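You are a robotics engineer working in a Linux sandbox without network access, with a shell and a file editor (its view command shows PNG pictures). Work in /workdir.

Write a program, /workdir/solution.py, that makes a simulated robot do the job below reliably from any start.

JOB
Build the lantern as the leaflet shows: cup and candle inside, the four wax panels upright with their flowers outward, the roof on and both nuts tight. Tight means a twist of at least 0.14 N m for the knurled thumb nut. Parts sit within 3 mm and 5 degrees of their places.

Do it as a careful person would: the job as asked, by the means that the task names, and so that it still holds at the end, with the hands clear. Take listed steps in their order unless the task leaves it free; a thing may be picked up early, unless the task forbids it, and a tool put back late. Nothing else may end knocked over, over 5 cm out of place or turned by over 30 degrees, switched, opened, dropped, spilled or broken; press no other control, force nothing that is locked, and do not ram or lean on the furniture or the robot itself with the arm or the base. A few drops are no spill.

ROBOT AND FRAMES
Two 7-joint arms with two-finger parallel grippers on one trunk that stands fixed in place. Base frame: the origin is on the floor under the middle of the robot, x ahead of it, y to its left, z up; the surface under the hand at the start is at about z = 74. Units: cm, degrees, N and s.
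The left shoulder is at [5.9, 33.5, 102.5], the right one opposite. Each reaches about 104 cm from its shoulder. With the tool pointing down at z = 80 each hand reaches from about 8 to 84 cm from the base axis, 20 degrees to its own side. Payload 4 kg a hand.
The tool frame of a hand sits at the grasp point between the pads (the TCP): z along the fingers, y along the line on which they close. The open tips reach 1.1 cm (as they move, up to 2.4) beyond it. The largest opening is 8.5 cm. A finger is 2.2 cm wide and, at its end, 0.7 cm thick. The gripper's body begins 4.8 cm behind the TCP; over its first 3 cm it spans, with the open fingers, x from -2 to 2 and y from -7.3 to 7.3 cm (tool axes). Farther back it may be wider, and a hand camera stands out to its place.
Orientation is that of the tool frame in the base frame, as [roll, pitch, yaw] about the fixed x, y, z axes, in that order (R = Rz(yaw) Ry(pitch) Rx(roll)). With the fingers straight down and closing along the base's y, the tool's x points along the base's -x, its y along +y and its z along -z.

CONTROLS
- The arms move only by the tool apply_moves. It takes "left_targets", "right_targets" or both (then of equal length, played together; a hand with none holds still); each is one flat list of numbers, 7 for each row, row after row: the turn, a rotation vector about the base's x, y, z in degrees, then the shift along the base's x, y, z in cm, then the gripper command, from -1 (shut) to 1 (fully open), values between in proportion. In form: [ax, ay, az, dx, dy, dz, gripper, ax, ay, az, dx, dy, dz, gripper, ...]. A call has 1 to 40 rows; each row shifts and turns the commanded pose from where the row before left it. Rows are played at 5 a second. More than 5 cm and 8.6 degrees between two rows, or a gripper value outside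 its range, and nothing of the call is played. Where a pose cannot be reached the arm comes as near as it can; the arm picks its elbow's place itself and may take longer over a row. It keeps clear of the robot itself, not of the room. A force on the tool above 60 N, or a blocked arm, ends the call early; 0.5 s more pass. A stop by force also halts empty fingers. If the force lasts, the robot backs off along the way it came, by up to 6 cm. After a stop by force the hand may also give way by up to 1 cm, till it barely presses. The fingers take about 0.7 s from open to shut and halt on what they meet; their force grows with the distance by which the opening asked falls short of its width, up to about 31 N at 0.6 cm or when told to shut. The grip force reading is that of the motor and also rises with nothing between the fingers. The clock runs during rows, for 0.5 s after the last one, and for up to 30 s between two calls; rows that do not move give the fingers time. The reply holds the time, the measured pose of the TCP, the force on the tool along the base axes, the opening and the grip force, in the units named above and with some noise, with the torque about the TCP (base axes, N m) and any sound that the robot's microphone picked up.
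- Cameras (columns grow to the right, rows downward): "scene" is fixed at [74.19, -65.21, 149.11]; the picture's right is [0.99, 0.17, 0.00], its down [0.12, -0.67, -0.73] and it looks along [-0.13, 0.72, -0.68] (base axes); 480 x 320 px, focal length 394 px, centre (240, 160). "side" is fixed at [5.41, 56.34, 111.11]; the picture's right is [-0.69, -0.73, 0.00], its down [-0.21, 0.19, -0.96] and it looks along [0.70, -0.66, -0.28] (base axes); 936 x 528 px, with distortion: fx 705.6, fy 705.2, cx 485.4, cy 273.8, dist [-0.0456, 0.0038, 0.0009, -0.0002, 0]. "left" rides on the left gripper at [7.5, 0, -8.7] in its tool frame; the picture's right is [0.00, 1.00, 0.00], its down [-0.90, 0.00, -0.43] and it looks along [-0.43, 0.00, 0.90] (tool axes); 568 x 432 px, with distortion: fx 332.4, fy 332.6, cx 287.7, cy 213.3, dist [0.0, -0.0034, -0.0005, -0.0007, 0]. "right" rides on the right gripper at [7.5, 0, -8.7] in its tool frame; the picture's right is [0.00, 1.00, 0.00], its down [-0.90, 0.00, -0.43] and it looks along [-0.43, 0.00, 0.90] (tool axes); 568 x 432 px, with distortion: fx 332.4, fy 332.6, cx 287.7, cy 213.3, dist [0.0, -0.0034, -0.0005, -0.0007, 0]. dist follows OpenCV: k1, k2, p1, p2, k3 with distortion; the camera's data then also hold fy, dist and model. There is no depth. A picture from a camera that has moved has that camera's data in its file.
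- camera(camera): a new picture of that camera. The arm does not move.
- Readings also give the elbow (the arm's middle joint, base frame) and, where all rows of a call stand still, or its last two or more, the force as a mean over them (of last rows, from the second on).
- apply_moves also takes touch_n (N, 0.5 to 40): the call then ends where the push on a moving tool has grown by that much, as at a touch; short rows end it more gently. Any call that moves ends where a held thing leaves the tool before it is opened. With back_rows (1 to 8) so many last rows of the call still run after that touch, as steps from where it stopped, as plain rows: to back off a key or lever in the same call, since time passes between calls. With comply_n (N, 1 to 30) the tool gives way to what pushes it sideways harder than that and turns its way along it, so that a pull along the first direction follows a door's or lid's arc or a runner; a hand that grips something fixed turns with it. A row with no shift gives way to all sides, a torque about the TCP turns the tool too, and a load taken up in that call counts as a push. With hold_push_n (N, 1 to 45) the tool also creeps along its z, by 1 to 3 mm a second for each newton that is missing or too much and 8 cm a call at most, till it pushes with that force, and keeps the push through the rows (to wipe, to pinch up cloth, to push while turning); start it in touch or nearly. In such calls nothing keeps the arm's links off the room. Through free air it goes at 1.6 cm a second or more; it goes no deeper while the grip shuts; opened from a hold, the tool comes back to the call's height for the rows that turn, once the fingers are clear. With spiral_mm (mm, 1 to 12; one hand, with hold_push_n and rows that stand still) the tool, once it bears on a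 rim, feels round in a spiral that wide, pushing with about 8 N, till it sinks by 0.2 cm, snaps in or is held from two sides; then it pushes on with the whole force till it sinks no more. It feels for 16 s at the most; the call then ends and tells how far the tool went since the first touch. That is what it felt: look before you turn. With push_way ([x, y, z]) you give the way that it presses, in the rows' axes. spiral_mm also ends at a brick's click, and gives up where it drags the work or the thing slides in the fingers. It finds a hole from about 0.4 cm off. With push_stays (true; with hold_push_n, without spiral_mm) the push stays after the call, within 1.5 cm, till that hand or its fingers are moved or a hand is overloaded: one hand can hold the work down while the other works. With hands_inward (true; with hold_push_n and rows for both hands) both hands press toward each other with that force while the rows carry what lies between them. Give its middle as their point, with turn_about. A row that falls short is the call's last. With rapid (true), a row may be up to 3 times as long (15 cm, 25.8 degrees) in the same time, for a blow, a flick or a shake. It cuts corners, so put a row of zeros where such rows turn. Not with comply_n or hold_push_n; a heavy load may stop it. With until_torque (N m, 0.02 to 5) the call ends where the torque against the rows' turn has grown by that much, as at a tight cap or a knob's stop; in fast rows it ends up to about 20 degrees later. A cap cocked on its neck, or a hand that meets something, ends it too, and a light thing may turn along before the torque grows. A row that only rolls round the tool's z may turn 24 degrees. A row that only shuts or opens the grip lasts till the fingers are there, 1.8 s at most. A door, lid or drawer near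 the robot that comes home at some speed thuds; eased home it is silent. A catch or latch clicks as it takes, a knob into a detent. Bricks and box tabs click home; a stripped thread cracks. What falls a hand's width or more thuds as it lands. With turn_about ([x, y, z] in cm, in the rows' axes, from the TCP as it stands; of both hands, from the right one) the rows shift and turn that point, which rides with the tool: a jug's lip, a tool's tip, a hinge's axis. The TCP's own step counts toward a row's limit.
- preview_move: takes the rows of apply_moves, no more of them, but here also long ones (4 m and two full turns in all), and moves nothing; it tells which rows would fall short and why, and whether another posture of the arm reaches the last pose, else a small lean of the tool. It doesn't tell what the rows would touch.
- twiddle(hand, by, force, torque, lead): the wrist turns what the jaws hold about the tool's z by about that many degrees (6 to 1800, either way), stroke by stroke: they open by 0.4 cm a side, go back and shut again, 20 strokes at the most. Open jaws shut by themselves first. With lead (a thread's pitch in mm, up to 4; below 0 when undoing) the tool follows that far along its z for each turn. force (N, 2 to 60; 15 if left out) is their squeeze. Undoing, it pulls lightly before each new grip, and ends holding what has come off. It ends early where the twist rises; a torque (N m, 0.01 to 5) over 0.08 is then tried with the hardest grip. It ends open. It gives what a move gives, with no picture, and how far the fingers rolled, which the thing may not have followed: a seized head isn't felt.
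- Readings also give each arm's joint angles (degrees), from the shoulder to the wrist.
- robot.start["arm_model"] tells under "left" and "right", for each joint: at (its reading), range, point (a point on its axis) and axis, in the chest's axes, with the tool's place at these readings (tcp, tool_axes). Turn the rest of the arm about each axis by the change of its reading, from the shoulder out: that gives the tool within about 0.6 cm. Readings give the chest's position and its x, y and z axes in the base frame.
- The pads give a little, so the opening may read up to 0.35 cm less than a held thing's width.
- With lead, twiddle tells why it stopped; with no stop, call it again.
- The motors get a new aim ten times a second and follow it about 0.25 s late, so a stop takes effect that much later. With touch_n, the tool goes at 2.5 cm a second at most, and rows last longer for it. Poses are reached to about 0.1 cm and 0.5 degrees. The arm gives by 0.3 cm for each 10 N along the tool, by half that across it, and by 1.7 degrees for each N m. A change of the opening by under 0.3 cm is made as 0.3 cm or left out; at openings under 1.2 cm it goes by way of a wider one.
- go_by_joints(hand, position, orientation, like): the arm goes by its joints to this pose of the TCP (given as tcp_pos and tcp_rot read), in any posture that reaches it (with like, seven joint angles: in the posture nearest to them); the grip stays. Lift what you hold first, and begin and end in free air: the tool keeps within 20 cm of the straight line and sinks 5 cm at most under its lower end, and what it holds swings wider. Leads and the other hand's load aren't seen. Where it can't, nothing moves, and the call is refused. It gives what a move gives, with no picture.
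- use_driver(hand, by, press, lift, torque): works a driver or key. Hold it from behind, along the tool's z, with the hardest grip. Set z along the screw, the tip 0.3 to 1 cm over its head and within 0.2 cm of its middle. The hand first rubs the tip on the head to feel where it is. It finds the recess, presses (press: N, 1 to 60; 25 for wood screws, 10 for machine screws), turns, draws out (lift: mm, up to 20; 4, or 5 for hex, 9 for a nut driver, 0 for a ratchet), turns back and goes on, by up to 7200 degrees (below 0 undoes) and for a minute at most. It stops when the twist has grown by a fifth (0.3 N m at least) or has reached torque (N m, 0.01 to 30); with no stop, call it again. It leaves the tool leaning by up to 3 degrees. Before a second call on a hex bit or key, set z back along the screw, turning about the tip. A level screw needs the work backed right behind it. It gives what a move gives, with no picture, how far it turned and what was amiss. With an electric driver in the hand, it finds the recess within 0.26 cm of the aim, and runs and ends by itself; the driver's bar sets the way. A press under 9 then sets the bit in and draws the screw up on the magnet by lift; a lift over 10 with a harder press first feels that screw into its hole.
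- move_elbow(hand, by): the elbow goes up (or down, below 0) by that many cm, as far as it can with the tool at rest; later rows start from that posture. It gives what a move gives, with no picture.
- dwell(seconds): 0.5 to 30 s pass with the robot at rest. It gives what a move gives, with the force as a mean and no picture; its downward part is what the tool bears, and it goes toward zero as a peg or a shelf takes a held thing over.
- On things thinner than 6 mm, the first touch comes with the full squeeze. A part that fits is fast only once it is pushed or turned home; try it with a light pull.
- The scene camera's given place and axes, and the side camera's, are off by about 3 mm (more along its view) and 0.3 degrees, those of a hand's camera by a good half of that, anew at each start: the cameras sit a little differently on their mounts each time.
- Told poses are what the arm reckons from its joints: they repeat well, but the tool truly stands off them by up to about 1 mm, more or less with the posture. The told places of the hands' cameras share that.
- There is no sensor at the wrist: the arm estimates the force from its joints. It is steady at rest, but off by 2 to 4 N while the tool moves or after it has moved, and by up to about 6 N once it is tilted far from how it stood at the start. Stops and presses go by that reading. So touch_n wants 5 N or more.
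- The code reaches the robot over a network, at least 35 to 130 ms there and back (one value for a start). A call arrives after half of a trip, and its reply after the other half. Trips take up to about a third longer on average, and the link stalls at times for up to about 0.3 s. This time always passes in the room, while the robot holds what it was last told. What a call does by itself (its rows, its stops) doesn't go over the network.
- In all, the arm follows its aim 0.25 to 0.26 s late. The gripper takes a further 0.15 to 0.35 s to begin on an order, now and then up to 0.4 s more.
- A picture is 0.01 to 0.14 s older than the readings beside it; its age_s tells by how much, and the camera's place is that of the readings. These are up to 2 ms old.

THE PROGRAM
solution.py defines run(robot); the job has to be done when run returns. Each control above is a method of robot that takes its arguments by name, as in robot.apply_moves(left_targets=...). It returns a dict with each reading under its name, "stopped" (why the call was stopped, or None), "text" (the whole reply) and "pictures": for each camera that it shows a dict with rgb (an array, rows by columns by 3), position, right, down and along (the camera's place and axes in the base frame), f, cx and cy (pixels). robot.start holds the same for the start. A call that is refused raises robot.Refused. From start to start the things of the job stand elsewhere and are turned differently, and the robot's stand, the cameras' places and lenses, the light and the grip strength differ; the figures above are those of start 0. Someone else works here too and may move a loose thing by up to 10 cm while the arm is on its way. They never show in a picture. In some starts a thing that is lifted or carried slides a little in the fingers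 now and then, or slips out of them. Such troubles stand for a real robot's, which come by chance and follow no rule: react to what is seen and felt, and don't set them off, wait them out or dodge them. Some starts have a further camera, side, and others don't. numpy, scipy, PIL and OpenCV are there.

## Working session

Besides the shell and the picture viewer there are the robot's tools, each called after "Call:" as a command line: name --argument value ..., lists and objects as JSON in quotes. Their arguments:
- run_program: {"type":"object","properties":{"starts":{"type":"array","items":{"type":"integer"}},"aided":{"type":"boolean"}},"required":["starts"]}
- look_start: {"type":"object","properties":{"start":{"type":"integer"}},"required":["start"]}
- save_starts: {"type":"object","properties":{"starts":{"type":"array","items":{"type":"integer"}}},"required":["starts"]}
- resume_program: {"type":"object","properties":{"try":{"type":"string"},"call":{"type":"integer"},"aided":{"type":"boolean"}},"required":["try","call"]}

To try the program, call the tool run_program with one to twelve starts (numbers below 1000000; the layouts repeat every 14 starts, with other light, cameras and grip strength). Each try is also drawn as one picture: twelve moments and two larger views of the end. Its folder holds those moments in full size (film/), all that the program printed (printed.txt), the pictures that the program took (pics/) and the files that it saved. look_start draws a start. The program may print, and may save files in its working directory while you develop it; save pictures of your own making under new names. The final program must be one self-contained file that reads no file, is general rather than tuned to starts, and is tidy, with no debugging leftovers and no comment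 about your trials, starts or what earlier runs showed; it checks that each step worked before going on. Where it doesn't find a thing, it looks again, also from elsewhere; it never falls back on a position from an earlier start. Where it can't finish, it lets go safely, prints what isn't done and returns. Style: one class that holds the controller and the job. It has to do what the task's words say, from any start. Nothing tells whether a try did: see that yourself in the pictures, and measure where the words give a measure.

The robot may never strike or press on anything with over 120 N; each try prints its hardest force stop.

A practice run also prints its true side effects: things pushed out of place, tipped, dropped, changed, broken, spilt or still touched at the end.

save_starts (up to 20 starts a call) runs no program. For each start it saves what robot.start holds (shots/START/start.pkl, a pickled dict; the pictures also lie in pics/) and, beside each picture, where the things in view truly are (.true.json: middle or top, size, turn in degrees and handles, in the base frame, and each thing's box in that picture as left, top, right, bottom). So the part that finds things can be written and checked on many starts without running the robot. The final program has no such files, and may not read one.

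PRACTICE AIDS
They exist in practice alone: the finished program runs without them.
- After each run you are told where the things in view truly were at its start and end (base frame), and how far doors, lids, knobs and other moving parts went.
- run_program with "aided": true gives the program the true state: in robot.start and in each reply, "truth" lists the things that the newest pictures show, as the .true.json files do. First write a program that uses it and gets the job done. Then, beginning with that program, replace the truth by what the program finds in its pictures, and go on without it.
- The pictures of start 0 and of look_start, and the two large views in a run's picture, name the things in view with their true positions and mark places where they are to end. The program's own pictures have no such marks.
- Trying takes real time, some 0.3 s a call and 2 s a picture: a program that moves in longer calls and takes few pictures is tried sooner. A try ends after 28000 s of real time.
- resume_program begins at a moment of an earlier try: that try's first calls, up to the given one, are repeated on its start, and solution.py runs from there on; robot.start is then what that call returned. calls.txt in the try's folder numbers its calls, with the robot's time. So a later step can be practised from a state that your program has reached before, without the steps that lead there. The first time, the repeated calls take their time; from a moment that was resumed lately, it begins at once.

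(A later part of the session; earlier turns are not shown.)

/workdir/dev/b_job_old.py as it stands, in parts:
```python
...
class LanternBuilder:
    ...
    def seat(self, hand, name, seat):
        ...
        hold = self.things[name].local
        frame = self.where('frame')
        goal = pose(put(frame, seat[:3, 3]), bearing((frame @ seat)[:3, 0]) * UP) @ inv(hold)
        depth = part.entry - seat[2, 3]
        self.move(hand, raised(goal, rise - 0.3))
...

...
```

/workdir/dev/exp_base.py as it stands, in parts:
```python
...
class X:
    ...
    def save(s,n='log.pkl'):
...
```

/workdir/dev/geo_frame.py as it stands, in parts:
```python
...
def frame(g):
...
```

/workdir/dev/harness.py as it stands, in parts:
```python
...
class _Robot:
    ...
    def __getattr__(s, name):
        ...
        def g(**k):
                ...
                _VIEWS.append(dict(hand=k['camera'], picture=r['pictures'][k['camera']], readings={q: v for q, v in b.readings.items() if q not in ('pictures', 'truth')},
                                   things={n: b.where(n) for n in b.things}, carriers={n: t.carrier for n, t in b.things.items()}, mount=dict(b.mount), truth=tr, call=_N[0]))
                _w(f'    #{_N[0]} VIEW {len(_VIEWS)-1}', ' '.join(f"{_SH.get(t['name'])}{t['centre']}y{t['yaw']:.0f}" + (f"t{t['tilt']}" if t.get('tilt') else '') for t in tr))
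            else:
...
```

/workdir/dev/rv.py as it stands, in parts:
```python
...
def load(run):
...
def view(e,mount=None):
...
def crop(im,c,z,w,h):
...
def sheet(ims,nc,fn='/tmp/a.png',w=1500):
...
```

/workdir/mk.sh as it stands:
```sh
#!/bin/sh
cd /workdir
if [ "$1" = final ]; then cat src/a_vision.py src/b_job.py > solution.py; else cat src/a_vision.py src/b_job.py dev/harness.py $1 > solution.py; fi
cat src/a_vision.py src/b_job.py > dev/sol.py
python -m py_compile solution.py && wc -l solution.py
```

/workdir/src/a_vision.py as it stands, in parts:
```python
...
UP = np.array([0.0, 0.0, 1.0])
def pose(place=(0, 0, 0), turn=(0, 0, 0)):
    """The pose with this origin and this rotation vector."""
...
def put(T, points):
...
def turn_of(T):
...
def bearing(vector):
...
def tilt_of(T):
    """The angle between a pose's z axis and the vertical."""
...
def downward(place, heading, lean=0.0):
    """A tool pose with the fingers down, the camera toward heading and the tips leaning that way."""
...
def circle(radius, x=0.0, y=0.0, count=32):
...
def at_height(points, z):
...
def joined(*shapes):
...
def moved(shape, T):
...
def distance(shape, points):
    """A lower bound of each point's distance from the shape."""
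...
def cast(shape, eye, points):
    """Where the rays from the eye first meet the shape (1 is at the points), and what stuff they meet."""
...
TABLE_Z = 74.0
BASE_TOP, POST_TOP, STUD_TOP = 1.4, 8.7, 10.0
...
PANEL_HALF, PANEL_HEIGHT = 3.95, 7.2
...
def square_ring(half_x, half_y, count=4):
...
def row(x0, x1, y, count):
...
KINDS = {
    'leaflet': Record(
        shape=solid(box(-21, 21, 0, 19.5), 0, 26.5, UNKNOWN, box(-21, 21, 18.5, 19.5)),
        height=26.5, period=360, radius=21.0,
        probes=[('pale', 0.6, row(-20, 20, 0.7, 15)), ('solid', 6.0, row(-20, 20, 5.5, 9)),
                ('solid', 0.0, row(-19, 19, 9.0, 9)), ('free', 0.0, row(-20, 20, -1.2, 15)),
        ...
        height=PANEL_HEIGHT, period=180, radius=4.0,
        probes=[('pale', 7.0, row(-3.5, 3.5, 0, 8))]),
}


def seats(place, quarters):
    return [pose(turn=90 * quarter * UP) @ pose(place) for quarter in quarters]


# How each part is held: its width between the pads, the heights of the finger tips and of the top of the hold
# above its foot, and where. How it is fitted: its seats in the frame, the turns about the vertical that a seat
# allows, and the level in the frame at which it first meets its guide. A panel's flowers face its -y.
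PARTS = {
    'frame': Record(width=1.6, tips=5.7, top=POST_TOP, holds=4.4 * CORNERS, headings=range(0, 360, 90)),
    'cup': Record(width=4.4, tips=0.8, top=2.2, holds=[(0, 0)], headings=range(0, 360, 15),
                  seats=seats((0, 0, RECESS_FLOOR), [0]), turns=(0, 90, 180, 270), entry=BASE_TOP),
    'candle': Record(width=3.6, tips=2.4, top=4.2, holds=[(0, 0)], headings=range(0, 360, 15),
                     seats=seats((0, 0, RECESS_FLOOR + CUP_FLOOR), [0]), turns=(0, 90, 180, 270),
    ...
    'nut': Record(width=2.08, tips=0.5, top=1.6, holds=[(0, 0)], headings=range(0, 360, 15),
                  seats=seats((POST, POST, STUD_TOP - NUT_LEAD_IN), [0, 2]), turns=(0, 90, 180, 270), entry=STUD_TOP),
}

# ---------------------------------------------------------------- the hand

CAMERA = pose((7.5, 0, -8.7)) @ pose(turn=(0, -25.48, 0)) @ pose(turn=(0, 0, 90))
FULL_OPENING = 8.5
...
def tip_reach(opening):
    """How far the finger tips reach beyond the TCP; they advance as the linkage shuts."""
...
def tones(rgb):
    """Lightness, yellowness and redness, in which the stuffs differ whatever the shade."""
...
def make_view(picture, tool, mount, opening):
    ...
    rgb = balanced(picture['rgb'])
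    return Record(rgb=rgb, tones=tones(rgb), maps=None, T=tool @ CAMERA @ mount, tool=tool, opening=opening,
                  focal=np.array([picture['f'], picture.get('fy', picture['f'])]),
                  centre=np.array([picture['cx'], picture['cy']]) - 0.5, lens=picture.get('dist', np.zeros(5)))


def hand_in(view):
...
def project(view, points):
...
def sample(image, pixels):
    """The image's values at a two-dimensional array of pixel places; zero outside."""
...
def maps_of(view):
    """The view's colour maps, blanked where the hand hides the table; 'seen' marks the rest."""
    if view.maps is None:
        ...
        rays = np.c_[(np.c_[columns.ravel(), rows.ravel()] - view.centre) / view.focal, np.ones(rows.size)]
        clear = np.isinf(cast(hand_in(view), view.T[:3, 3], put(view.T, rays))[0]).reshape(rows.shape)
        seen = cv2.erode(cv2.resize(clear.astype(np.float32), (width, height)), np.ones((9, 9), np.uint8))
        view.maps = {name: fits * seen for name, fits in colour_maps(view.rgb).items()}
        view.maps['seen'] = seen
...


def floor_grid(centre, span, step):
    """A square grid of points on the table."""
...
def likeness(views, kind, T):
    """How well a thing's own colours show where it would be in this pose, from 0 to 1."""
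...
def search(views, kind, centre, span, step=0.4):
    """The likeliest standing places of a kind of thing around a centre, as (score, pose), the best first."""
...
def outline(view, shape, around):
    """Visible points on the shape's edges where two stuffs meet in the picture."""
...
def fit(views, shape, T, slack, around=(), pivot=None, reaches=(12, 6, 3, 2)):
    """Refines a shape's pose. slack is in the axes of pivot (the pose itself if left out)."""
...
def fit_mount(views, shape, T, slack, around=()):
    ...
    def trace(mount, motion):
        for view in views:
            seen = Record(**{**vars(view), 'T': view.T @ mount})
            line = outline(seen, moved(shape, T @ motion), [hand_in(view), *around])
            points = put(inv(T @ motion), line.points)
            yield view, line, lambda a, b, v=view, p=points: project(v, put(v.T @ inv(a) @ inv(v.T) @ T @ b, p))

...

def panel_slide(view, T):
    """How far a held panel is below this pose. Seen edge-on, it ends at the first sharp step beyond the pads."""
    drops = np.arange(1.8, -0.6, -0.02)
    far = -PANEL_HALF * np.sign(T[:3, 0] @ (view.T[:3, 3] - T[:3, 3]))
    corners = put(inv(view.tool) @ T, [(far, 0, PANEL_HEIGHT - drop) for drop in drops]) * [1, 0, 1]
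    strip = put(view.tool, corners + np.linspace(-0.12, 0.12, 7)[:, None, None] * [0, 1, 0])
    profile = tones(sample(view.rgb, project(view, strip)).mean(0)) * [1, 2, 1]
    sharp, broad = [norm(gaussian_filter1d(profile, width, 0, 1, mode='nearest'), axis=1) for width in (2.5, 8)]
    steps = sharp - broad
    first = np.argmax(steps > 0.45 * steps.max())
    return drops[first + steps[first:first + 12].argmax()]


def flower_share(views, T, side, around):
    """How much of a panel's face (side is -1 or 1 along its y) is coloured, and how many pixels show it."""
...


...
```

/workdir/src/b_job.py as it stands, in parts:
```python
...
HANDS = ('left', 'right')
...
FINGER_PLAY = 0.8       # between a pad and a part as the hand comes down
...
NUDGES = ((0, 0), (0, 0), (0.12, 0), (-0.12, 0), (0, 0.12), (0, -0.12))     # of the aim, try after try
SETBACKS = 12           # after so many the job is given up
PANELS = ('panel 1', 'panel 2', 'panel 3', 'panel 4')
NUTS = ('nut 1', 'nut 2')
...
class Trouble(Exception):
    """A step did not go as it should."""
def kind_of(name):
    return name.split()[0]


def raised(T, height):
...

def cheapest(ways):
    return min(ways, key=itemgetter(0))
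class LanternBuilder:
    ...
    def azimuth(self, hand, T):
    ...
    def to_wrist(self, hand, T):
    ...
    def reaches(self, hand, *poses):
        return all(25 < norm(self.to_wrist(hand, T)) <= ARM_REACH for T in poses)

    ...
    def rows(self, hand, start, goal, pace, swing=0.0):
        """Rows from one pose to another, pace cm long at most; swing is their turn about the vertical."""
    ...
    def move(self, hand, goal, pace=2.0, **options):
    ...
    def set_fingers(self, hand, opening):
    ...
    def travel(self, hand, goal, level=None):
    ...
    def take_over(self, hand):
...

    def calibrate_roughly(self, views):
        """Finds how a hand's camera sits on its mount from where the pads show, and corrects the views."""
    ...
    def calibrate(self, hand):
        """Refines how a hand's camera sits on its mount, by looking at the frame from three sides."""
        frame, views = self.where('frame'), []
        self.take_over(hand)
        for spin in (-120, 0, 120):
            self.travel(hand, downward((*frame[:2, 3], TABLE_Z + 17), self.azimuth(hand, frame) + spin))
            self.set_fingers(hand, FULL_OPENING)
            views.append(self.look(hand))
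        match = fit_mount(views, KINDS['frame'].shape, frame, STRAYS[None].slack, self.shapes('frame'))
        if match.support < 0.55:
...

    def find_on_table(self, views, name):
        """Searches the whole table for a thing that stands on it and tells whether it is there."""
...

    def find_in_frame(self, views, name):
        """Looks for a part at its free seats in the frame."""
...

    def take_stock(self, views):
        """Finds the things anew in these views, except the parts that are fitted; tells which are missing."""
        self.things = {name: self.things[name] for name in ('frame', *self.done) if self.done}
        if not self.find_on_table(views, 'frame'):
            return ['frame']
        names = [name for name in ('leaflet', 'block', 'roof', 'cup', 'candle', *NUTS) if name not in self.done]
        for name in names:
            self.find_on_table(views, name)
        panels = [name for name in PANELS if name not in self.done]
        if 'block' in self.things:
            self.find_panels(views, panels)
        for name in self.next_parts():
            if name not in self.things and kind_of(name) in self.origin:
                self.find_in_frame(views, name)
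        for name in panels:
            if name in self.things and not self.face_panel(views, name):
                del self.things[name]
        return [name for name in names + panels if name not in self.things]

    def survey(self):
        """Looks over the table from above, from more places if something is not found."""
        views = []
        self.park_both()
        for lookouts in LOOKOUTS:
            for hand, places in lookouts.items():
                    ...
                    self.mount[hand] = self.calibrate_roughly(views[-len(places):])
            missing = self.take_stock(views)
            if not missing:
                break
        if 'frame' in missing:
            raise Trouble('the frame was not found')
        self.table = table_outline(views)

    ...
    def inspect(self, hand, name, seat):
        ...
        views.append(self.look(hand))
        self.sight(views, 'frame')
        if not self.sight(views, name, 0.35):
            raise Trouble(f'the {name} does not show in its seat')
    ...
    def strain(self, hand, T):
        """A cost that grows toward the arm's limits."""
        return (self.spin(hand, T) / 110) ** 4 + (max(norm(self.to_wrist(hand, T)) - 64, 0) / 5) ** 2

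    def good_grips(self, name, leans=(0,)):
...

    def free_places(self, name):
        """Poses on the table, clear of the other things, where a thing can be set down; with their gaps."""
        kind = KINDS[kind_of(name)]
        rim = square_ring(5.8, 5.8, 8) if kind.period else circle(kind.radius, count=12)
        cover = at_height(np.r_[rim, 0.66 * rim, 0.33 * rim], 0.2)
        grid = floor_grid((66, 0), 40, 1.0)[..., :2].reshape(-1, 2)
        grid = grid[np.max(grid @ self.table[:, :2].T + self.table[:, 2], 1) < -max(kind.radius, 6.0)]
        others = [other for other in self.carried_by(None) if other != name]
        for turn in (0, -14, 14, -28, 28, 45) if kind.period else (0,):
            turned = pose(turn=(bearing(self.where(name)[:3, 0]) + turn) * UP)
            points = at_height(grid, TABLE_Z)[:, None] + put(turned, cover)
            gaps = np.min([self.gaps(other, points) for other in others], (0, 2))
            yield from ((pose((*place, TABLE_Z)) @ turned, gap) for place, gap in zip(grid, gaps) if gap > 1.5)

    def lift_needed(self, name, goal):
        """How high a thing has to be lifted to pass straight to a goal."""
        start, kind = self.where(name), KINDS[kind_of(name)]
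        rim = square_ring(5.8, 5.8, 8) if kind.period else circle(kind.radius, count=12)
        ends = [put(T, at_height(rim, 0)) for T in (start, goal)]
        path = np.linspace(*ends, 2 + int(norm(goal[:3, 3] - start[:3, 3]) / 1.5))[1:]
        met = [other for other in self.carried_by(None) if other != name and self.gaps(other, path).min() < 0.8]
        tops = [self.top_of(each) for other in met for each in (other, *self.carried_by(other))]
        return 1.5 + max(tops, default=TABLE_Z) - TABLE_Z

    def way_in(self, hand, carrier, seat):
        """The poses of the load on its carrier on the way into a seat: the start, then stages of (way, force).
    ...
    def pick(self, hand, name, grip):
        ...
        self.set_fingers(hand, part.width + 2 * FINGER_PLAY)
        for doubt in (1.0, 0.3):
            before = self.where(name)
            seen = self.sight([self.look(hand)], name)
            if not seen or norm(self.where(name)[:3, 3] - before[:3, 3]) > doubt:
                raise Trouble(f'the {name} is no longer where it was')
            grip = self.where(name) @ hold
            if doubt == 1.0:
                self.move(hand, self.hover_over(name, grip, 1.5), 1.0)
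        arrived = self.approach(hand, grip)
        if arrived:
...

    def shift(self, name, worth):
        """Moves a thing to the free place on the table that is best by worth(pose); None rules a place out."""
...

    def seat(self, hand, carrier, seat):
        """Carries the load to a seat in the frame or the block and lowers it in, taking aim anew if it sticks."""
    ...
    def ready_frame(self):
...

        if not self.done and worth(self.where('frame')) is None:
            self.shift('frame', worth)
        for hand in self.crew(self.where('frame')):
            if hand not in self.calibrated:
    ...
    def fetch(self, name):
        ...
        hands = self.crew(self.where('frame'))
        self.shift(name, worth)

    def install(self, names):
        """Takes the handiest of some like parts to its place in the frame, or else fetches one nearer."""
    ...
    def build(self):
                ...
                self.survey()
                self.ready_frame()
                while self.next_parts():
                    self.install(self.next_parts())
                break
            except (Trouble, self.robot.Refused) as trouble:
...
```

```bash
cd /workdir && for r in 015_start229 015_start222 015_start223 015_start225 015_start231 015_start226; do grep -n -B12 -m3 "! .*nut.* slipped" runs/$r/log.txt | grep "#\|!" | sed -e 's/frame\[.*roof/roof/' -e 's/block.*//' | tail -9 | cut -c1-250; done; grep -A200 -m1 "nut 1 slipped" runs/015_start229/log.txt | grep VIEW | head -5 | sed -e 's/frame\[.*roof/roof/' -e 's/block.*//' | cut -c1-250; grep -h "TEXT" runs/015*/log.txt | sed 's/[0-9.]\+/N/g' | sort | uniq -c | sort -rn | head
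```

```text
497-    #249 apply r n2 t570.2 p[57.73, -21.94, 79.55] r[-180.0, 0.1, 30.0] F[0.8, -0.3, -1.7] w3.64 g0.1 J3,7 -6.2,13.2  
498-    #250 VIEW 62 roof[58.8, -5.4, 85.0]y-14 nut[57.7, -21.9, 74.8]y84 nut[53.1, -8.8, 83.8]y86 
500-    #251 apply r n4 t571.6 p[57.71, -21.9, 77.64] r[-180.0, 0.0, 30.0] F[0.1, -0.6, -1.4] w3.64 g0.1 J3,7 -6.0,13.0  
501-    #252 apply r n1 t572.4 p[57.68, -21.88, 77.33] r[-180.0, 0.0, 30.0] F[0.2, -0.3, -1.0] w3.64 g0.0 J3,7 -6.0,12.9  
502-    #253 apply r n1 t573.1 p[57.65, -22.01, 76.85] r[-180.0, 0.1, 30.0] F[-0.5, -0.3, -0.6] w3.64 g0.1 J3,7 -5.9,13.0  
503-    #254 apply r n1 t574.3 p[57.67, -22.01, 76.86] r[-180.0, 0.1, 30.0] F[-0.4, -0.3, -0.5] w2.09 g30.8 J3,7 -5.9,13.0  
505-    #255 apply r n17 t576.2 p[57.69, -21.71, 92.16] r[179.9, -0.4, 29.5] F[0.0, 1.3, -0.8] w0.0 g24.6 J3,7 -7.3,13.6 stopped in row 8 (right hand): the held thing left the tool; the commanded pose is now the measured one L<[ 57.75 -21.68  89.3 ] 
507:  ! seat: the nut 1 slipped out of the fingers
508:  ! install: the nut 1 slipped out of the fingers
453-    #244 apply l n2 t399.6 p[59.61, 26.82, 79.6] r[179.8, 0.3, -0.3] F[0.9, 0.9, -0.4] w3.64 g0.1 J3,7 3.3,-3.4  
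454-    #245 VIEW 57 roof[56.1, 0.9, 85.0]y135 nut[59.5, 26.9, 74.8]y136 nut[65.1, 5.2, 74.8]y59 
456-    #246 apply l n4 t401.1 p[59.57, 26.89, 77.61] r[-179.6, 0.0, 0.2] F[0.6, -0.2, -0.1] w3.64 g0.0 J3,7 3.7,-4.2  
457-    #247 apply l n1 t401.9 p[59.66, 26.85, 77.32] r[-179.6, -0.1, 0.2] F[0.2, -0.3, -1.3] w3.64 g0.0 J3,7 3.7,-4.2  
458-    #248 apply l n1 t402.7 p[59.64, 26.86, 76.89] r[-179.6, -0.1, 0.2] F[0.2, 1.1, 0.5] w3.64 g0.1 J3,7 3.7,-4.2  
459-    #249 apply l n1 t403.8 p[59.64, 26.86, 76.89] r[-179.6, -0.1, 0.2] F[0.3, 1.0, 0.6] w2.04 g35.2 J3,7 3.7,-4.2  
461-    #250 apply l n18 t406.2 p[58.6, 24.25, 92.23] r[-179.8, -0.1, -4.2] F[0.8, 0.5, -1.1] w0.0 g29.0 J3,7 2.8,-3.8 stopped in row 8 (left hand): the held thing left the tool; the commanded pose is now the measured one L<[58.57 24.26 89.34] y-4.4 
463:  ! seat: the nut 2 slipped out of the fingers
464:  ! install: the nut 2 slipped out of the fingers
    #258 VIEW 63 roof[58.8, -5.4, 85.0]y-14 nut[56.6, -15.6, 75.1]y8t90 nut[53.1, -8.8, 83.8]y86 
    #260 VIEW 64 roof[58.8, -5.4, 85.0]y-14 nut[56.6, -15.6, 75.1]y8t90 nut[53.1, -8.8, 83.8]y86 leaflet[86.3, 10.6, 87.3]y-41 
    #264 VIEW 65 roof[58.8, -5.4, 85.0]y-14 nut[56.6, -15.6, 75.1]y8t90 nut[53.1, -8.8, 83.8]y86 
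    #266 VIEW 66 roof[58.8, -5.4, 85.0]y-14 nut[56.6, -15.6, 75.1]y8t90 nut[53.1, -8.8, 83.8]y86 leaflet[86.3, 10.6, 87.3]y-41 
    #269 VIEW 67 roof[58.8, -5.4, 85.0]y-14 nut[56.6, -15.6, 75.1]y8t90 nut[53.1, -8.8, 83.8]y86 
     32         TEXT fingers rolled: N | strokes: N | stopped: the twist at the wrist rose to the torque asked for
     31         TEXT fingers rolled: N | strokes: N
      3         TEXT heard: thud
```

```bash
cd /workdir && grep -n -A14 "#91 apply" runs/014_start211/log.txt | sed -e 's/frame\[[^]]*\]y[-0-9]* //' -e 's/roof.*//' | cut -c1-260; echo; grep -n -B3 -A14 "#306 apply" runs/014_start210/log.txt | sed -e 's/frame\[[^]]*\]y[-0-9]* //' -e 's/roof.*//' | cut -c1-260; grep -l "nut 2 slipped" runs/015*/printed.txt;  grep -h -A12 "install: the nut 2 slipped" runs/015*/log.txt | grep VIEW | sed -e 's/frame\[.*roof/roof/' -e 's/block.*//' | cut -c1-250
```

```text
133:    #91 apply l n12 t160.4 p[48.02, 3.64, 93.4] r[-179.9, 0.2, -38.7] F[-1.1, -0.1, -0.2] w0.0 g20.3 J3,7 -13.3,-2.8 stopped in row 7 (left hand): the held thing left the tool; the commanded pose is now the measured one L<[48.    3.67 85.99] y-38.9 t0.2>
134-  ! seat: the panel 4 slipped out of the fingers
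135-  ! install: the panel 4 slipped out of the fingers
136-  > survey
137-    #92 apply l n16 t164.1 p[46.89, 33.48, 104.06] r[-180.0, -0.1, -0.1] F[-0.6, 0.4, -1.8] w0.0 g20.2 J3,7 0.2,1.0  
138-    #93 apply l n1 t165.7 p[46.89, 33.47, 104.05] r[-180.0, -0.1, -0.1] F[-0.6, 0.6, -2.1] w8.47 g0.1 J3,7 0.2,1.0  
139-    #94 apply l n9 t168.0 p[52.07, 14.07, 106.01] r[179.7, -11.8, -22.8] F[-1.8, 1.6, -1.9] w8.47 g0.1 J3,7 -9.6,-1.9  
140-    #95 VIEW 22 cup[57.9, -1.4, 76.0]y-133 candle[57.9, -1.3, 77.8]y-94 panel[45.7, 6.7, 78.2]y-38 panel[48.7, 10.5, 78.2]y-37 panel[51.6, 14.3, 78.2]y-37 panel[54.5, 18.1, 78.2]y-37 
141-    #96 apply l n9 t170.4 p[72.51, 11.93, 105.9] r[-179.6, -25.1, -18.0] F[2.4, 1.3, 0.4] w8.47 g0.2 J3,7 -6.2,-2.4  
142-    #97 VIEW 23 cup[57.9, -1.4, 76.0]y-133 candle[57.9, -1.3, 77.8]y-94 panel[45.7, 6.7, 78.2]y-38 panel[48.7, 10.5, 78.2]y-37 panel[51.6, 14.3, 78.2]y-37 panel[54.5, 18.1, 78.2]y-37 
143-    #98 apply l n13 t173.7 p[46.99, 33.49, 104.07] r[180.0, 0.1, 0.0] F[1.2, -0.6, -1.4] w8.47 g0.1 J3,7 -0.8,0.7  
144-    #99 apply r n1 t175.0 p[46.86, -33.53, 103.94] r[179.9, 0.0, 0.3] F[-0.1, -0.4, 0.1] w8.53 g0.1 J3,7 -5.7,-0.4  
145-    #100 apply r n9 t177.3 p[54.05, -14.03, 105.99] r[-179.8, -12.1, 22.1] F[0.2, -0.5, -0.8] w8.53 g0.0 J3,7 -14.4,-3.9  
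146-    #101 VIEW 24 cup[57.9, -1.4, 76.0]y-133 candle[57.9, -1.3, 77.8]y-94 panel[45.7, 6.7, 78.2]y-38 panel[48.7, 10.5, 78.2]y-37 panel[51.6, 14.3, 78.2]y-37 panel[54.5, 18.1, 78.2]y-37 
147-    #102 apply r n11 t180.1 p[79.23, -13.81, 106.01] r[179.9, -24.9, 14.8] F[-0.4, -0.8, -0.2] w8.53 g0.0 J3,7 -9.0,-2.5  

437-      fit panel sup 0.79 n 91 d [ 0.02 -0.02  0.02] r [-0.05 -0.07 -0.02] -> <[57.08 23.3  84.71] y-39.2 t0.3>
438-      fit block sup 0.58 n 358 d [ 0.03 -0.03 -0.  ] r [-0.   -0.   -0.05] -> <[55.64 21.46 74.  ] y140.4 t0.0>
439-    #305 apply l n1 t515.4 p[57.07, 23.49, 92.67] r[-179.6, -1.8, -39.1] F[1.2, -0.5, -1.8] w0.48 g36.7 J3,7 -11.4,23.4  L<[57.19 23.42 84.41] y-39.1 t0.2>
440:    #306 apply l n15 t517.0 p[57.09, 23.52, 89.97] r[-179.6, -1.8, -39.1] F[1.5, -0.8, -0.1] w0.0 g32.5 J3,7 -11.2,23.1 stopped in row 6 (left hand): the held thing left the tool; the commanded pose is now the measured one L<[57.21 23.45 81.71] y-39.1 t0.2
441-  ! seat: the panel 2 slipped out of the fingers
442-  ! put_back: the panel 2 slipped out of the fingers
443-END ['cup', 'candle', 'panel 4', 'panel 3'] cpu 13.853655200999999 {'frame': '<[62.35  8.33 74.  ] y47.9 t0.0>', 'cup': '<[62.35  8.33 74.9 ] y-42.1 t0.0>', 'leaflet': '<[74.4 22.8 74. ] y-39.0 t0.0>', 'block': '<[55.64 21.46 74.  ] y140.4 t0.0>', '
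runs/015_start226/printed.txt
    #254 VIEW 58 roof[56.1, 0.9, 85.0]y135 nut[59.5, 26.9, 74.8]y135 nut[65.1, 5.2, 74.8]y59 
    #256 VIEW 59 roof[56.1, 0.9, 85.0]y135 nut[59.5, 26.9, 74.8]y135 nut[65.1, 5.2, 74.8]y59 leaflet[89.9, 16.9, 87.3]y-41 
    #260 VIEW 60 roof[56.1, 0.9, 85.0]y135 nut[59.5, 26.9, 74.8]y135 nut[65.1, 5.2, 74.8]y59 
```

```bash
cd /workdir/dev && cat > t_n.py <<'E'
from rv import *
V=load('015_start229')
ims=[]
for i in range(63,73):
    e=V[i]; v=view(e); p=project(v,np.array([56.6,-15.6,75.1])); print(i,e['hand'],p,norm(v.T[:3,3]-[56.6,-15.6,75.1]))
    if 0<p[0]<568 and 0<p[1]<432:
        im=cv2.resize(np.clip(v.rgb,0,255).astype(np.uint8),None,fx=5,fy=5,interpolation=cv2.INTER_CUBIC); ims.append(crop(im,p,5,300,300).copy())
sheet(ims,5)
E
python t_n.py
```

```text
63 left [511.455  39.146] 49.35224365818047
64 left [531.357 287.978] 53.058967426380356
65 right [307.94  164.722] 41.251677240468965
66 right [255.135 409.464] 49.19173332184453
67 left [238.892 -85.929] 43.605573703436605
68 left [642.571 208.243] 61.75899997155592
69 left [405.115 320.854] 45.622981070140625
70 right [486.189 126.888] 46.80434200161527
71 right [129.515 307.172] 49.25605192455602
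72 right [371.003 442.794] 49.014889332941976
```

View /tmp/a.png

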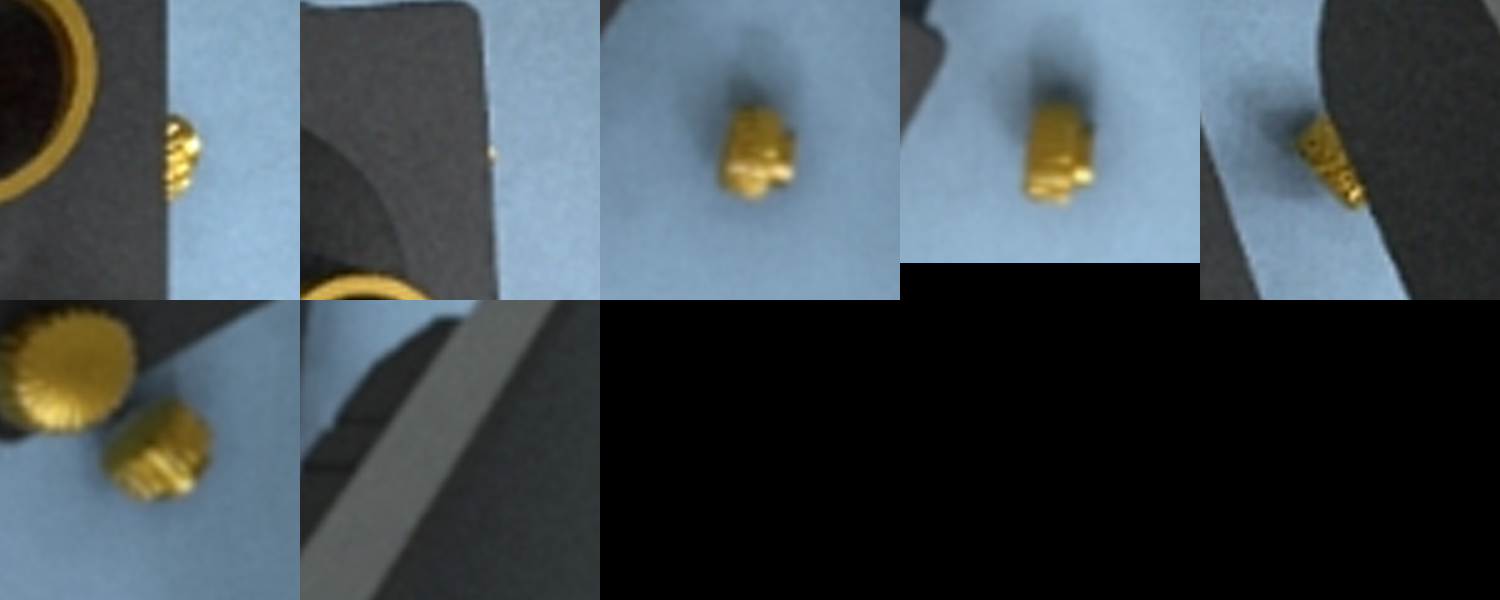

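```bash
cd /workdir && ls runs/014_start210 runs/014_start210/film && cat runs/014_start210/printed.txt | tail -5; python - <<'E'
from PIL import Image
im=Image.open('/workdir/runs/014_start210/film.png'); print(im.size)
w,h=im.size
im.crop((0,int(h*0.55),w,h)).save('/tmp/a.png')
E
```

```text
runs/014_start210:
calls.txt
film
film.png
log.txt
pics
printed.txt
solution.py
views.pkl

runs/014_start210/film:
00_0s.png
01_24s.png
02_54s.png
03_83s.png
04_111s.png
05_143s.png
06_173s.png
07_216s.png
08_268s.png
09_336s.png
10_419s.png
11_517s.png
Setback: the candle is no longer where it was.
Setback: the panel 2 does not go into its seat.
Setback: the panel 2 does not go into its seat.
The hands could not be put away: the panel 2 slipped out of the fingers.
Not done: panel 1, panel 2, roof, nut 1, nut 2.
(1280, 1000)
```

View /tmp/a.png

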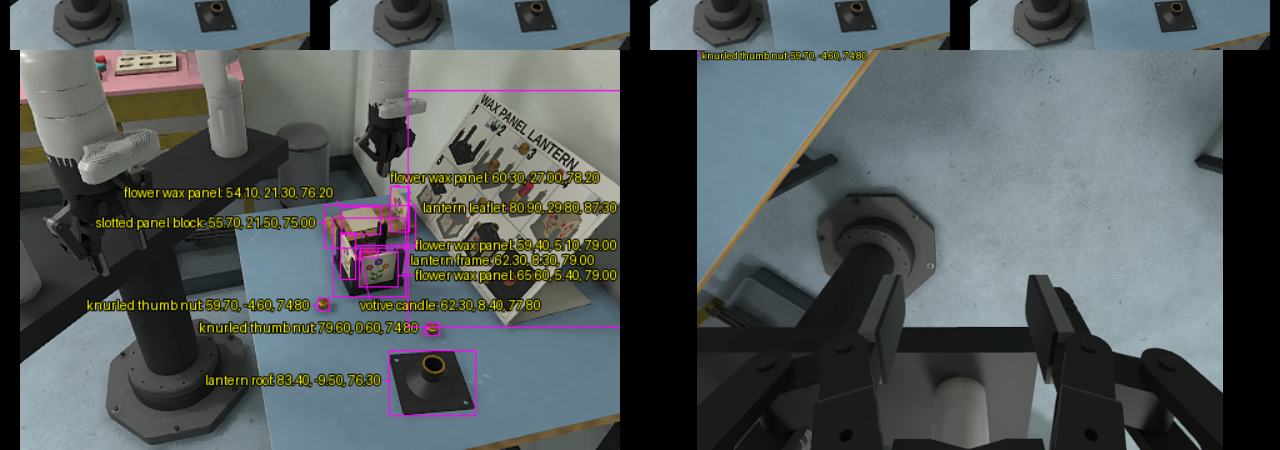

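```bash
cd /workdir/dev && cat > t_n.py <<'E'
from rv import *
ims=[]
for run in ('015_start220','015_start222','015_start225'):
  V=load(run); n=0
  for i,e in enumerate(V):
    if 'candle' not in e['things']: continue
    v=view(e); T=e['things']['candle']; c=put(T,[0,0,4.2]); d=norm(v.T[:3,3]-c)
    p=project(v,c)
    if d<24 and 60<p[0]<500 and 60<p[1]<380 and n<4 and e['carriers']['candle'] in (None,'frame'):
        im=cv2.resize(np.clip(v.rgb,0,255).astype(np.uint8),None,fx=3,fy=3,interpolation=cv2.INTER_CUBIC)
        for z in (4.2,5.4):
            q=((project(v,put(T,[0,0,z]))+.5)*3).astype(int); cv2.line(im,(q[0]+15,q[1]),(q[0]+30,q[1]),(0,255,0),1)
        ims.append(crop(im,p,3,300,300).copy()); n+=1
sheet(ims[:10],5)
E
python t_n.py; python - <<'E'
import pickle
s=pickle.load(open('/workdir/shots/0/start.pkl','rb'))
print(s['arm_model']['left']['range'])
E
```

```text
[[-175.0, 175.0], [-126.0, 126.0], [-175.0, 175.0], [2.0, 145.0], [-175.0, 175.0], [-117.0, 117.0], [-175.0, 175.0]]
```

View /tmp/a.png

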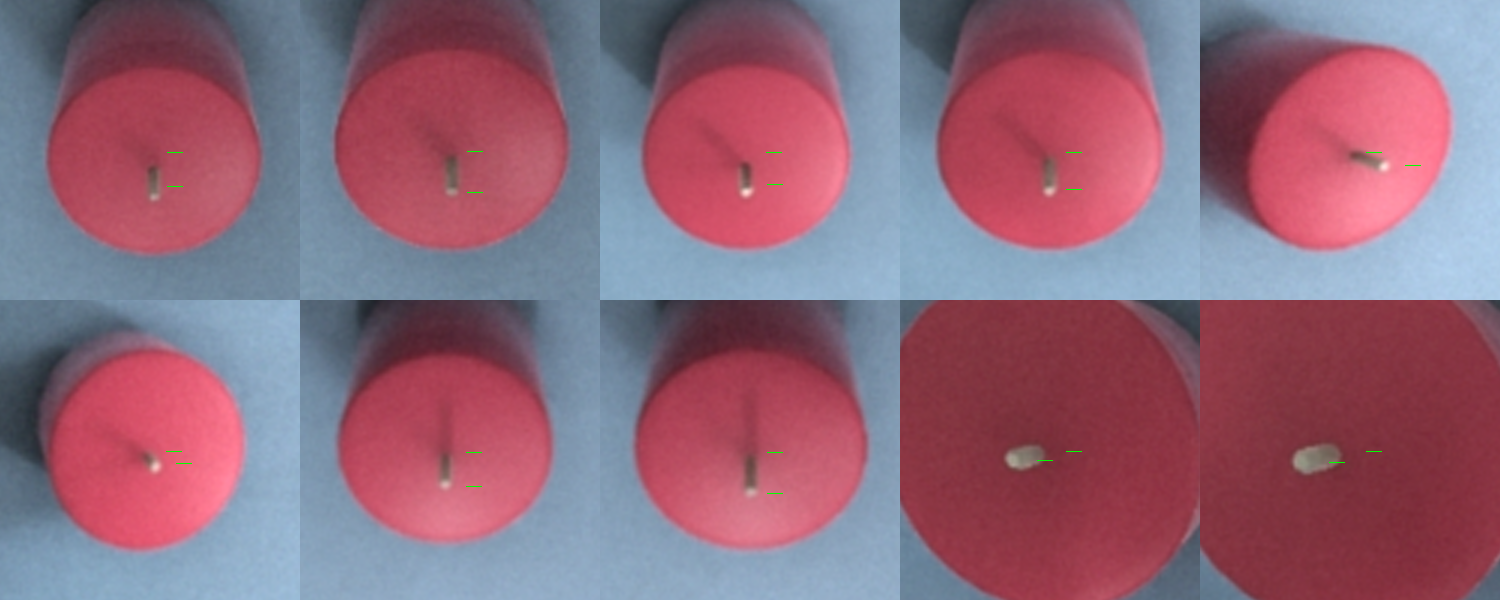

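```bash
cd /workdir && cp src/a_vision.py dev/a_v3.py && cp src/b_job.py dev/b_v3.py && python - <<'E'
import re
a=open('src/a_vision.py').read(); b=open('src/b_job.py').read()
def rep(s,old,new):
    assert s.count(old)==1,(s.count(old),old)
    return s.replace(old,new)

# ---- vision
a=rep(a,'''        probes=[('pale', 7.0, row(-3.5, 3.5, 0, 8))]),
}
''','''        probes=[('pale', 7.0, row(-3.5, 3.5, 0, 8))]),
}


def fallen(after, length, height, radius, probes):
    """A part that has fallen over. Tipped by a quarter turn toward its x, it is of the kind named after."""
    tipped = pose((length / 2, 0, height / 2), (0, -90, 0))
    return Record(shape=moved(KINDS[after].shape, tipped), height=height, period=360, radius=radius, probes=probes,
                  after=after, tipped=tipped)


KINDS['toppled candle'] = fallen('candle', 4.2, 3.6, 3.0, [('timber', 1.8, row(-3.1, -2.5, 0, 4))])
KINDS['toppled nut'] = fallen('nut', 1.7, 2.06, 1.3, KINDS['nut'].probes)
KINDS['upturned nut'] = fallen('toppled nut', 2.06, 1.7, 1.05, KINDS['nut'].probes)
''')
a=rep(a,'''turns=(0, 90, 180, 270), entry=STUD_TOP),
}''','''turns=(0, 90, 180, 270), entry=STUD_TOP),
    'toppled candle': Record(width=3.6, tips=0.8, top=3.6, holds=[(-0.2, 0)], headings=(0, 180)),
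    'toppled nut': Record(width=2.08, tips=0.35, top=2.0, holds=[(-0.5, 0)], headings=(0, 180)),
    'upturned nut': Record(width=2.08, tips=0.33, top=1.2, holds=[(0, 0)], headings=(0, 180)),
}''')
a=rep(a,'''    return Record(rgb=rgb, tones=tones(rgb), maps=None, T=tool @ CAMERA @ mount, tool=tool, opening=opening,
                  focal=np.array([picture['f'], picture.get('fy', picture['f'])]),
                  centre=np.array([picture['cx'], picture['cy']]) - 0.5, lens=picture.get('dist', np.zeros(5)))
''','''    return Record(rgb=rgb, tones=tones(rgb), maps=None, screens=[], T=tool @ CAMERA @ mount, tool=tool,
                  opening=opening, focal=np.array([picture['f'], picture.get('fy', picture['f'])]),
                  centre=np.array([picture['cx'], picture['cy']]) - 0.5, lens=picture.get('dist', np.zeros(5)))


def altered(view, **changes):
    return Record(**{**vars(view), 'maps': None, **changes})
''')
a=rep(a,'''    """The view's colour maps, blanked where the hand hides the table; 'seen' marks the rest."""''','''    """The view's colour maps, blanked where the hand or a screening shape hides the table; 'seen' marks the rest."""''')
a=rep(a,'''        clear = np.isinf(cast(hand_in(view), view.T[:3, 3], put(view.T, rays))[0]).reshape(rows.shape)
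        seen = cv2.erode(cv2.resize(clear.astype(np.float32), (width, height)), np.ones((9, 9), np.uint8))
''','''        ways = [cast(shape, view.T[:3, 3], put(view.T, rays))[0] for shape in (hand_in(view), *view.screens)]
        clear = np.isinf(ways).all(0).reshape(rows.shape)
        seen = cv2.erode(cv2.resize(clear.astype(np.float32), (width, height)), np.ones((9, 9), np.uint8))
''')
a=rep(a,'''            seen = Record(**{**vars(view), 'T': view.T @ mount})
            line = outline(seen, moved(shape, T @ motion), [hand_in(view), *around])
''','''            line = outline(altered(view, T=view.T @ mount), moved(shape, T @ motion), [hand_in(view), *around])
''')
i=a.index('def panel_slide'); j=a.index('def flower_share')
a=a[:i]+'''def panel_slide(view, T):
    """How far a held panel is below this pose. Seen edge-on, it ends at the first step in colour past the pads."""
    corners = put(inv(view.tool) @ T, [(x, 0, PANEL_HEIGHT) for x in (-PANEL_HALF, PANEL_HALF)])
    x, _, depth = min(corners, key=itemgetter(0))
    depths = tip_reach(view.opening) - np.arange(0.6, 3.3, 0.02)
    strip = np.stack(np.meshgrid(x, np.linspace(-0.15, 0.15, 9), depths), -1)[:, 0]
    profile = tones(sample(view.rgb, project(view, put(view.tool, strip))).mean(0)) * [0.5, 3, 0.5]
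    steps = norm(gaussian_filter1d(profile, 4.5, 0, 1, mode='nearest'), axis=1)
    clear = np.flatnonzero(steps > 0.028)
    return depths[clear[0] + steps[clear[0]:clear[0] + 20].argmax()] - depth if len(clear) else 0.0


'''+a[j:]
open('src/a_vision.py','w').write(a)

# ---- job
b=rep(b,"    return name.split()[0]","    return name.rstrip(' 1234')")
b=rep(b,'''def cheapest(ways):''','''def footprint(kind):
    """Points that cover the place which a kind of part takes on the table."""
    rim = square_ring(5.8, 5.8, 8) if kind in ('frame', 'roof') else circle(KINDS[kind].radius, count=12)
    return at_height(np.r_[rim, 0.66 * rim, 0.33 * rim], 0)


def cheapest(ways):''')
b=rep(b,'''SETBACKS = 12 ''','''LEANS = (0, 10, 20, 30, 40, 50)     # of the hand, to reach far things
TIPPING_LEAN = 55       # of the hand that takes a fallen part; it sets it down leaning the other way
SETBACKS = 12 ''')
b=rep(b,'''        frame, views = self.where('frame'), []
        self.take_over(hand)
        for spin in (-120, 0, 120):
            self.travel(hand, downward((*frame[:2, 3], TABLE_Z + 17), self.azimuth(hand, frame) + spin))
            self.set_fingers(hand, FULL_OPENING)
            views.append(self.look(hand))
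        match''','''        frame = self.where('frame')
        views = self.look_around(hand, frame)
        match''')
b=rep(b,'''        """Refines how a hand's camera sits on its mount, by looking at the frame from three sides."""''','''        """Refines how a hand's camera sits on its mount, by looking at the frame."""''')
b=rep(b,'''    def calibrate_roughly(self, views):''','''    def look_around(self, hand, T):
        """Views of a place on the table from three sides."""
        views = []
        self.take_over(hand)
        for spin in (-120, 0, 120):
            self.travel(hand, downward((*T[:2, 3], TABLE_Z + 17), self.azimuth(hand, T) + spin))
            self.set_fingers(hand, FULL_OPENING)
            views.append(self.look(hand))
        return views

    def calibrate_roughly(self, views):''')
i=b.index('    def find_on_table'); j=b.index('    def find_in_frame')
b=b[:i]+'''    def likely_places(self, views, name, least):
        """The places on the table that look like a thing and are not taken by another, the best first."""
        others = self.shapes(name, *self.carried_by(name))
        return [T for score, T in search(views, kind_of(name), (66, 0), 46)
                if score > least and not (others and distance(joined(*others), put(T, [UP]))[0] < 0.7)]

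    def find_on_table(self, views, name):
        """Searches the whole table for a thing that stands on it and tells whether it is there."""
        known = dict(self.things)
        for T in self.likely_places(views, name, 0.92 if name == 'leaflet' else 0.73):
            flipped = name in known and known[name].local[:3, 0] @ T[:3, 0] < 0
            self.record(name, T @ pose(turn=180 * flipped * UP))
            if name == 'leaflet' or self.sight(views, name, 0.3):
                return True
        self.things = known
        return False

    def find_dropped(self, views, name):
        """Looks from close by for a part that may have fallen over, and tells whether it is there."""
        kind, around = kind_of(name), self.shapes()
        for T in self.likely_places(views, name, 0.5)[:3]:
            hand = min(HANDS, key=lambda hand: norm(self.to_wrist(hand, T)))
            close = [altered(view, screens=around) for view in self.look_around(hand, T)]
            _, T = search(close, kind, T[:2, 3], 4, 0.2)[0]
            matches = [(posture, fit(close, KINDS[posture].shape, T @ pose(turn=yaw * UP), (1, 1, 0, 0, 0, 15), around))
                       for posture in KINDS if posture.endswith(kind)
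                       for yaw in range(0, KINDS[posture].period or 1, 30)]
            _, posture, match = cheapest((-match.support - 0.2 * likeness(close, posture, match.T), posture, match)
                                         for posture, match in matches)
            if match.support > 0.45:
                self.record(name.replace(kind, posture), match.T)
                return True
        return False

'''+b[j:]
i=b.index('    def take_stock'); j=b.index('    def survey')
b=b[:i]+'''    def take_stock(self, views):
        """Finds the things anew, except the parts that are fitted, and tells whether none is missing."""
        self.things = {name: self.things[name] for name in ('frame', *self.done) if self.done}
        if not self.find_on_table(views, 'frame'):
            return False
        names = [name for name in ('leaflet', 'block', 'roof', 'cup', 'candle', *NUTS) if name not in self.done]
        panels = [name for name in PANELS if name not in self.done]
        handled = [name for name in self.next_parts() if kind_of(name) in self.origin]
        toppling = [name for name in handled if 'toppled ' + kind_of(name) in KINDS]
        beside = [altered(view, screens=self.shapes()) for view in views]
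        for name in names:
            if name not in toppling:
                self.find_on_table(beside, name)
        if 'block' in self.things:
            self.find_panels(views, panels)
        for name in handled:
            if name not in self.things and not (name in toppling and self.find_dropped(beside, name)):
                self.find_in_frame(views, name)
        for name in panels:
            if name in self.things and not self.face_panel(views, name):
                del self.things[name]
        return len(self.things) == 1 + len(self.done + names + panels)

'''+b[j:]
b=rep(b,'''            missing = self.take_stock(views)
            if not missing:
                break
        if 'frame' in missing:
            raise Trouble('the frame was not found')
''','''            if self.take_stock(views):
                break
''')
b=rep(b,'''        self.sight(views, 'frame')
        if not self.sight(views, name, 0.35):''','''        if name not in NUTS:
            self.sight(views, 'frame')
        if not self.sight(views, name, 0.35):''')
i=b.index('    def free_places'); j=b.index('    def way_in')
b=b[:i]+'''    def free_places(self, name):
        """Poses on the table, clear of the other things, where a thing can be set down; with their gaps."""
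        kind = KINDS[kind_of(name)]
        grid = floor_grid((66, 0), 40, 1.0)[..., :2].reshape(-1, 2)
        grid = grid[np.max(grid @ self.table[:, :2].T + self.table[:, 2], 1) < -max(kind.radius, 6.0)]
        others = [other for other in self.carried_by(None) if other != name]
        for turn in {0: [0], 360: range(0, 360, 45)}.get(kind.period, (0, -14, 14, -28, 28, 45)):
            turned = pose(turn=(bearing(self.where(name)[:3, 0]) + turn) * UP)
            points = at_height(grid, TABLE_Z)[:, None] + put(turned, footprint(kind_of(name)))
            gaps = np.min([self.gaps(other, points) for other in others], (0, 2))
            yield from ((pose((*place, TABLE_Z)) @ turned, gap) for place, gap in zip(grid, gaps) if gap > 1.5)

    def lift_needed(self, name, goal):
        """How high a thing has to be lifted to pass straight to a goal; a hand that swings far passes over all."""
        start = self.where(name)
        ends = [put(T, footprint(kind_of(name))) for T in (start, goal)]
        path = np.linspace(*ends, 2 + int(norm(goal[:3, 3] - start[:3, 3]) / 1.5))[1:]
        swings = norm(turn_of(goal @ inv(start))) > 50
        met = [other for other in self.carried_by(None)
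               if other != name and (self.gaps(other, path).min() < 0.8 or (swings and other != 'leaflet'))]
        tops = [self.top_of(each) for other in met for each in (other, *self.carried_by(other))]
        return 1.5 + max(tops, default=TABLE_Z) - TABLE_Z

'''+b[j:]
b=rep(b,'''        for doubt in (1.0, 0.3):
            before = self.where(name)
            seen = self.sight([self.look(hand)], name)
            if not seen or norm(self.where(name)[:3, 3] - before[:3, 3]) > doubt:
                raise Trouble(f'the {name} is no longer where it was')
            grip = self.where(name) @ hold
            if doubt == 1.0:
                self.move(hand, self.hover_over(name, grip, 1.5), 1.0)
''','''        for doubt in (0.0, 0.3, 0.3):
            before = grip
            if not self.sight([self.look(hand)], name):
                raise Trouble(f'the {name} is no longer where it was')
            grip = self.where(name) @ hold
            if norm(grip[:3, 3] - before[:3, 3]) < doubt:
                break
            self.move(hand, self.hover_over(name, grip, 1.5), 1.0)
''')
i=b.index('    def shift'); j=b.index('    def seat(')
b=b[:i]+'''    def shift(self, name, worth, leans=LEANS, tipped=pose()):
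        """Moves a thing to the free place on the table that is best by worth(pose); None rules a place out.

        tipped is the pose on the thing that comes to rest there. Tells whether there was a way.
        """
        start, obstacles = self.where(name), joined(*self.shapes(name))
        places = [(cost + 3 * max(3.5 - gap, 0) ** 2 + norm(T[:3, 3] - start[:3, 3])
                   + 0.05 * norm(turn_of(T @ inv(start))), T @ inv(tipped))
                  for T, gap in self.free_places(name) if (cost := worth(T)) is not None]
        places = [(cost, T, self.lift_needed(name, T)) for cost, T in sorted(places, key=itemgetter(0))[:600]]
        places.sort(key=lambda place: place[0] + 2 * place[2])
        grips = sorted(self.good_grips(name, leans), key=itemgetter(0))[:12]
        opening = PARTS[kind_of(name)].width + 2 * FINGER_PLAY
        for (_, goal, lift), (_, hand, grip) in product(places, grips):
            end = goal @ inv(start) @ grip
            way = [pose(shift) @ raised(grip, lift) for shift in np.linspace(0 * UP, (end - grip)[:3, 3], 8)]
            if (self.reaches(hand, end, raised(end, lift)) and self.strain(hand, end) < 5 and tilt_of(end) > 120
                    and self.clearance(end, opening, obstacles) > 1
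                    and all(self.clearance(T, opening, obstacles) > 0.2 for T in way)):
                self.pick(hand, name, grip)
                self.set_down(hand, goal, lift)
                return True
        return False

    def stand_up(self, name):
        """Tips a fallen part onto its foot, first laying it where there is room for that if need be."""
        def worth(T):
            grip = T @ hold
            cost = min((self.strain(hand, grip) for hand in HANDS if self.reaches(hand, grip)), default=np.inf)
            return 20 * cost if cost < 0.5 and self.clearance(grip, FULL_OPENING, obstacles) > 2 else None

        def tip():
            return self.shift(name, lambda T: 0, [TIPPING_LEAN], kind.tipped)

        while kind_of(name) not in STANDING:
            kind, obstacles = KINDS[kind_of(name)], joined(*self.shapes(name))
            hold = inv(self.where(name)) @ next(self.grips(name, [TIPPING_LEAN]))
            if not (tip() or (self.shift(name, worth, [0]) and tip())):
                raise Trouble(f'there is no way to stand the {name} up')
            T = self.things.pop(name).local @ kind.tipped
            name = name.replace(kind_of(name), kind.after)
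            self.record(name, T)

'''+b[j:]
b=rep(b,'''        if not self.done and worth(self.where('frame')) is None:
            self.shift('frame', worth)
''','''        if not self.done and worth(self.where('frame')) is None and not self.shift('frame', worth):
            raise Trouble('there is no way to bring the frame within reach')
''')
b=rep(b,'''        self.shift(name, worth)

    def install''','''        if not self.shift(name, worth):
            raise Trouble(f'there is no way to bring the {name} within reach')

    def install''')
b=rep(b,'''                self.ready_frame()
''','''                self.ready_frame()
                for name in list(self.things):
                    self.stand_up(name)
''')
b=rep(b,'''        """A cost that grows toward the arm's limits."""
        return (self.spin(hand, T) / 110) ** 4 + (max(norm(self.to_wrist(hand, T)) - 64, 0) / 5) ** 2''','''        """A cost that grows toward the arm's limits."""
        stretch = norm(self.to_wrist(hand, T))
        return (self.spin(hand, T) / 110) ** 4 + (max(stretch - 64, 46 - stretch, 0) / 5) ** 2''')
b=rep(b,"all(25 < norm(","all(36 < norm(")
b=b.replace("while kind_of(name) not in STANDING:","while hasattr(KINDS[kind_of(name)], 'after'):")
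open('src/b_job.py','w').write(b)
E
./mk.sh && cd dev && python t_slide3.py && cat t_stock.py && python - <<'E'
import pickle
L=pickle.load(open('layouts.pkl','rb')); print(type(L), (L[0] if isinstance(L,(list,dict)) else L))
E
```

```text
1459 solution.py
210 50 0.82 0.65
210 58 0.17 0.01
221 33 0.5 0.28
221 38 0.71 0.56
230 26 0.03 -0.09
230 31 0.65 0.61
230 36 0.01 0.02
230 37 -1.38 -1.14
230 38 -3.11 -2.57
230 39 -3.08 -2.59
110
from t_fp import *
import re,time
for run in sys.argv[1:]:
  for d in sorted(glob.glob(f'/workdir/runs/{run}*')):
    V=load(d.split('/')[-1]); L=open(d+'/log.txt').read()
    for m in re.finditer(r'> survey.*?VIEW (\d+)',L,re.S):
        a=int(m.group(1)); e=V[a]; b=builder(e); views=[view(x,np.eye(4)) for x in V[a:a+4]]
        b.done=[n for n,c in e['carriers'].items() if c=='frame']; b.origin={'cup':1,'candle':1,'panel':1,'roof':1,'nut':1}
        b.calibrate_roughly(views[:2]); b.calibrate_roughly(views[2:]); t=time.time()
        miss=b.take_stock(views); tr=[t_ for x in V[a:a+4] for t_ in x['truth']]
        err={n:min(norm(np.array(q['centre'])-put(b.where(n),[0,0,KINDS[kind_of(n)].height/2])) for q in tr) for n in b.things if n!='leaflet' and n not in b.done}
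        print(d[-3:],a,'miss',miss,'worst',max(err,key=err.get),round(max(err.values()),2),[n for n in b.carried_by('frame') if n not in b.done],round(time.time()-t,1))
<class 'dict'> [('frame', array([67.8,  8.7, 79. ]), -160.0), ('cup', array([ 64.6, -17.5,  75.1]), 61.0), ('candle', array([ 71.1, -21.2,  76.7]), -114.0), ('panel', array([51.1, 16. , 78.2]), -40.0), ('panel', array([54.1, 19.6, 78.2]), -40.0), ('panel', array([57.2, 23.3, 78.2]), -40.0), ('panel', array([60.3, 27. , 78.2]), -40.0), ('roof', array([83.4, -9.5, 76.3]), -53.0), ('nut', array([59.7, -4.6, 74.8]), 74.0), ('nut', array([79.6,  0.6, 74.8]), -45.0), ('block', array([55.7, 21.5, 75. ]), -40.0), ('leaflet', array([80.9, 29.8, 87.3]), -40.0)]
```

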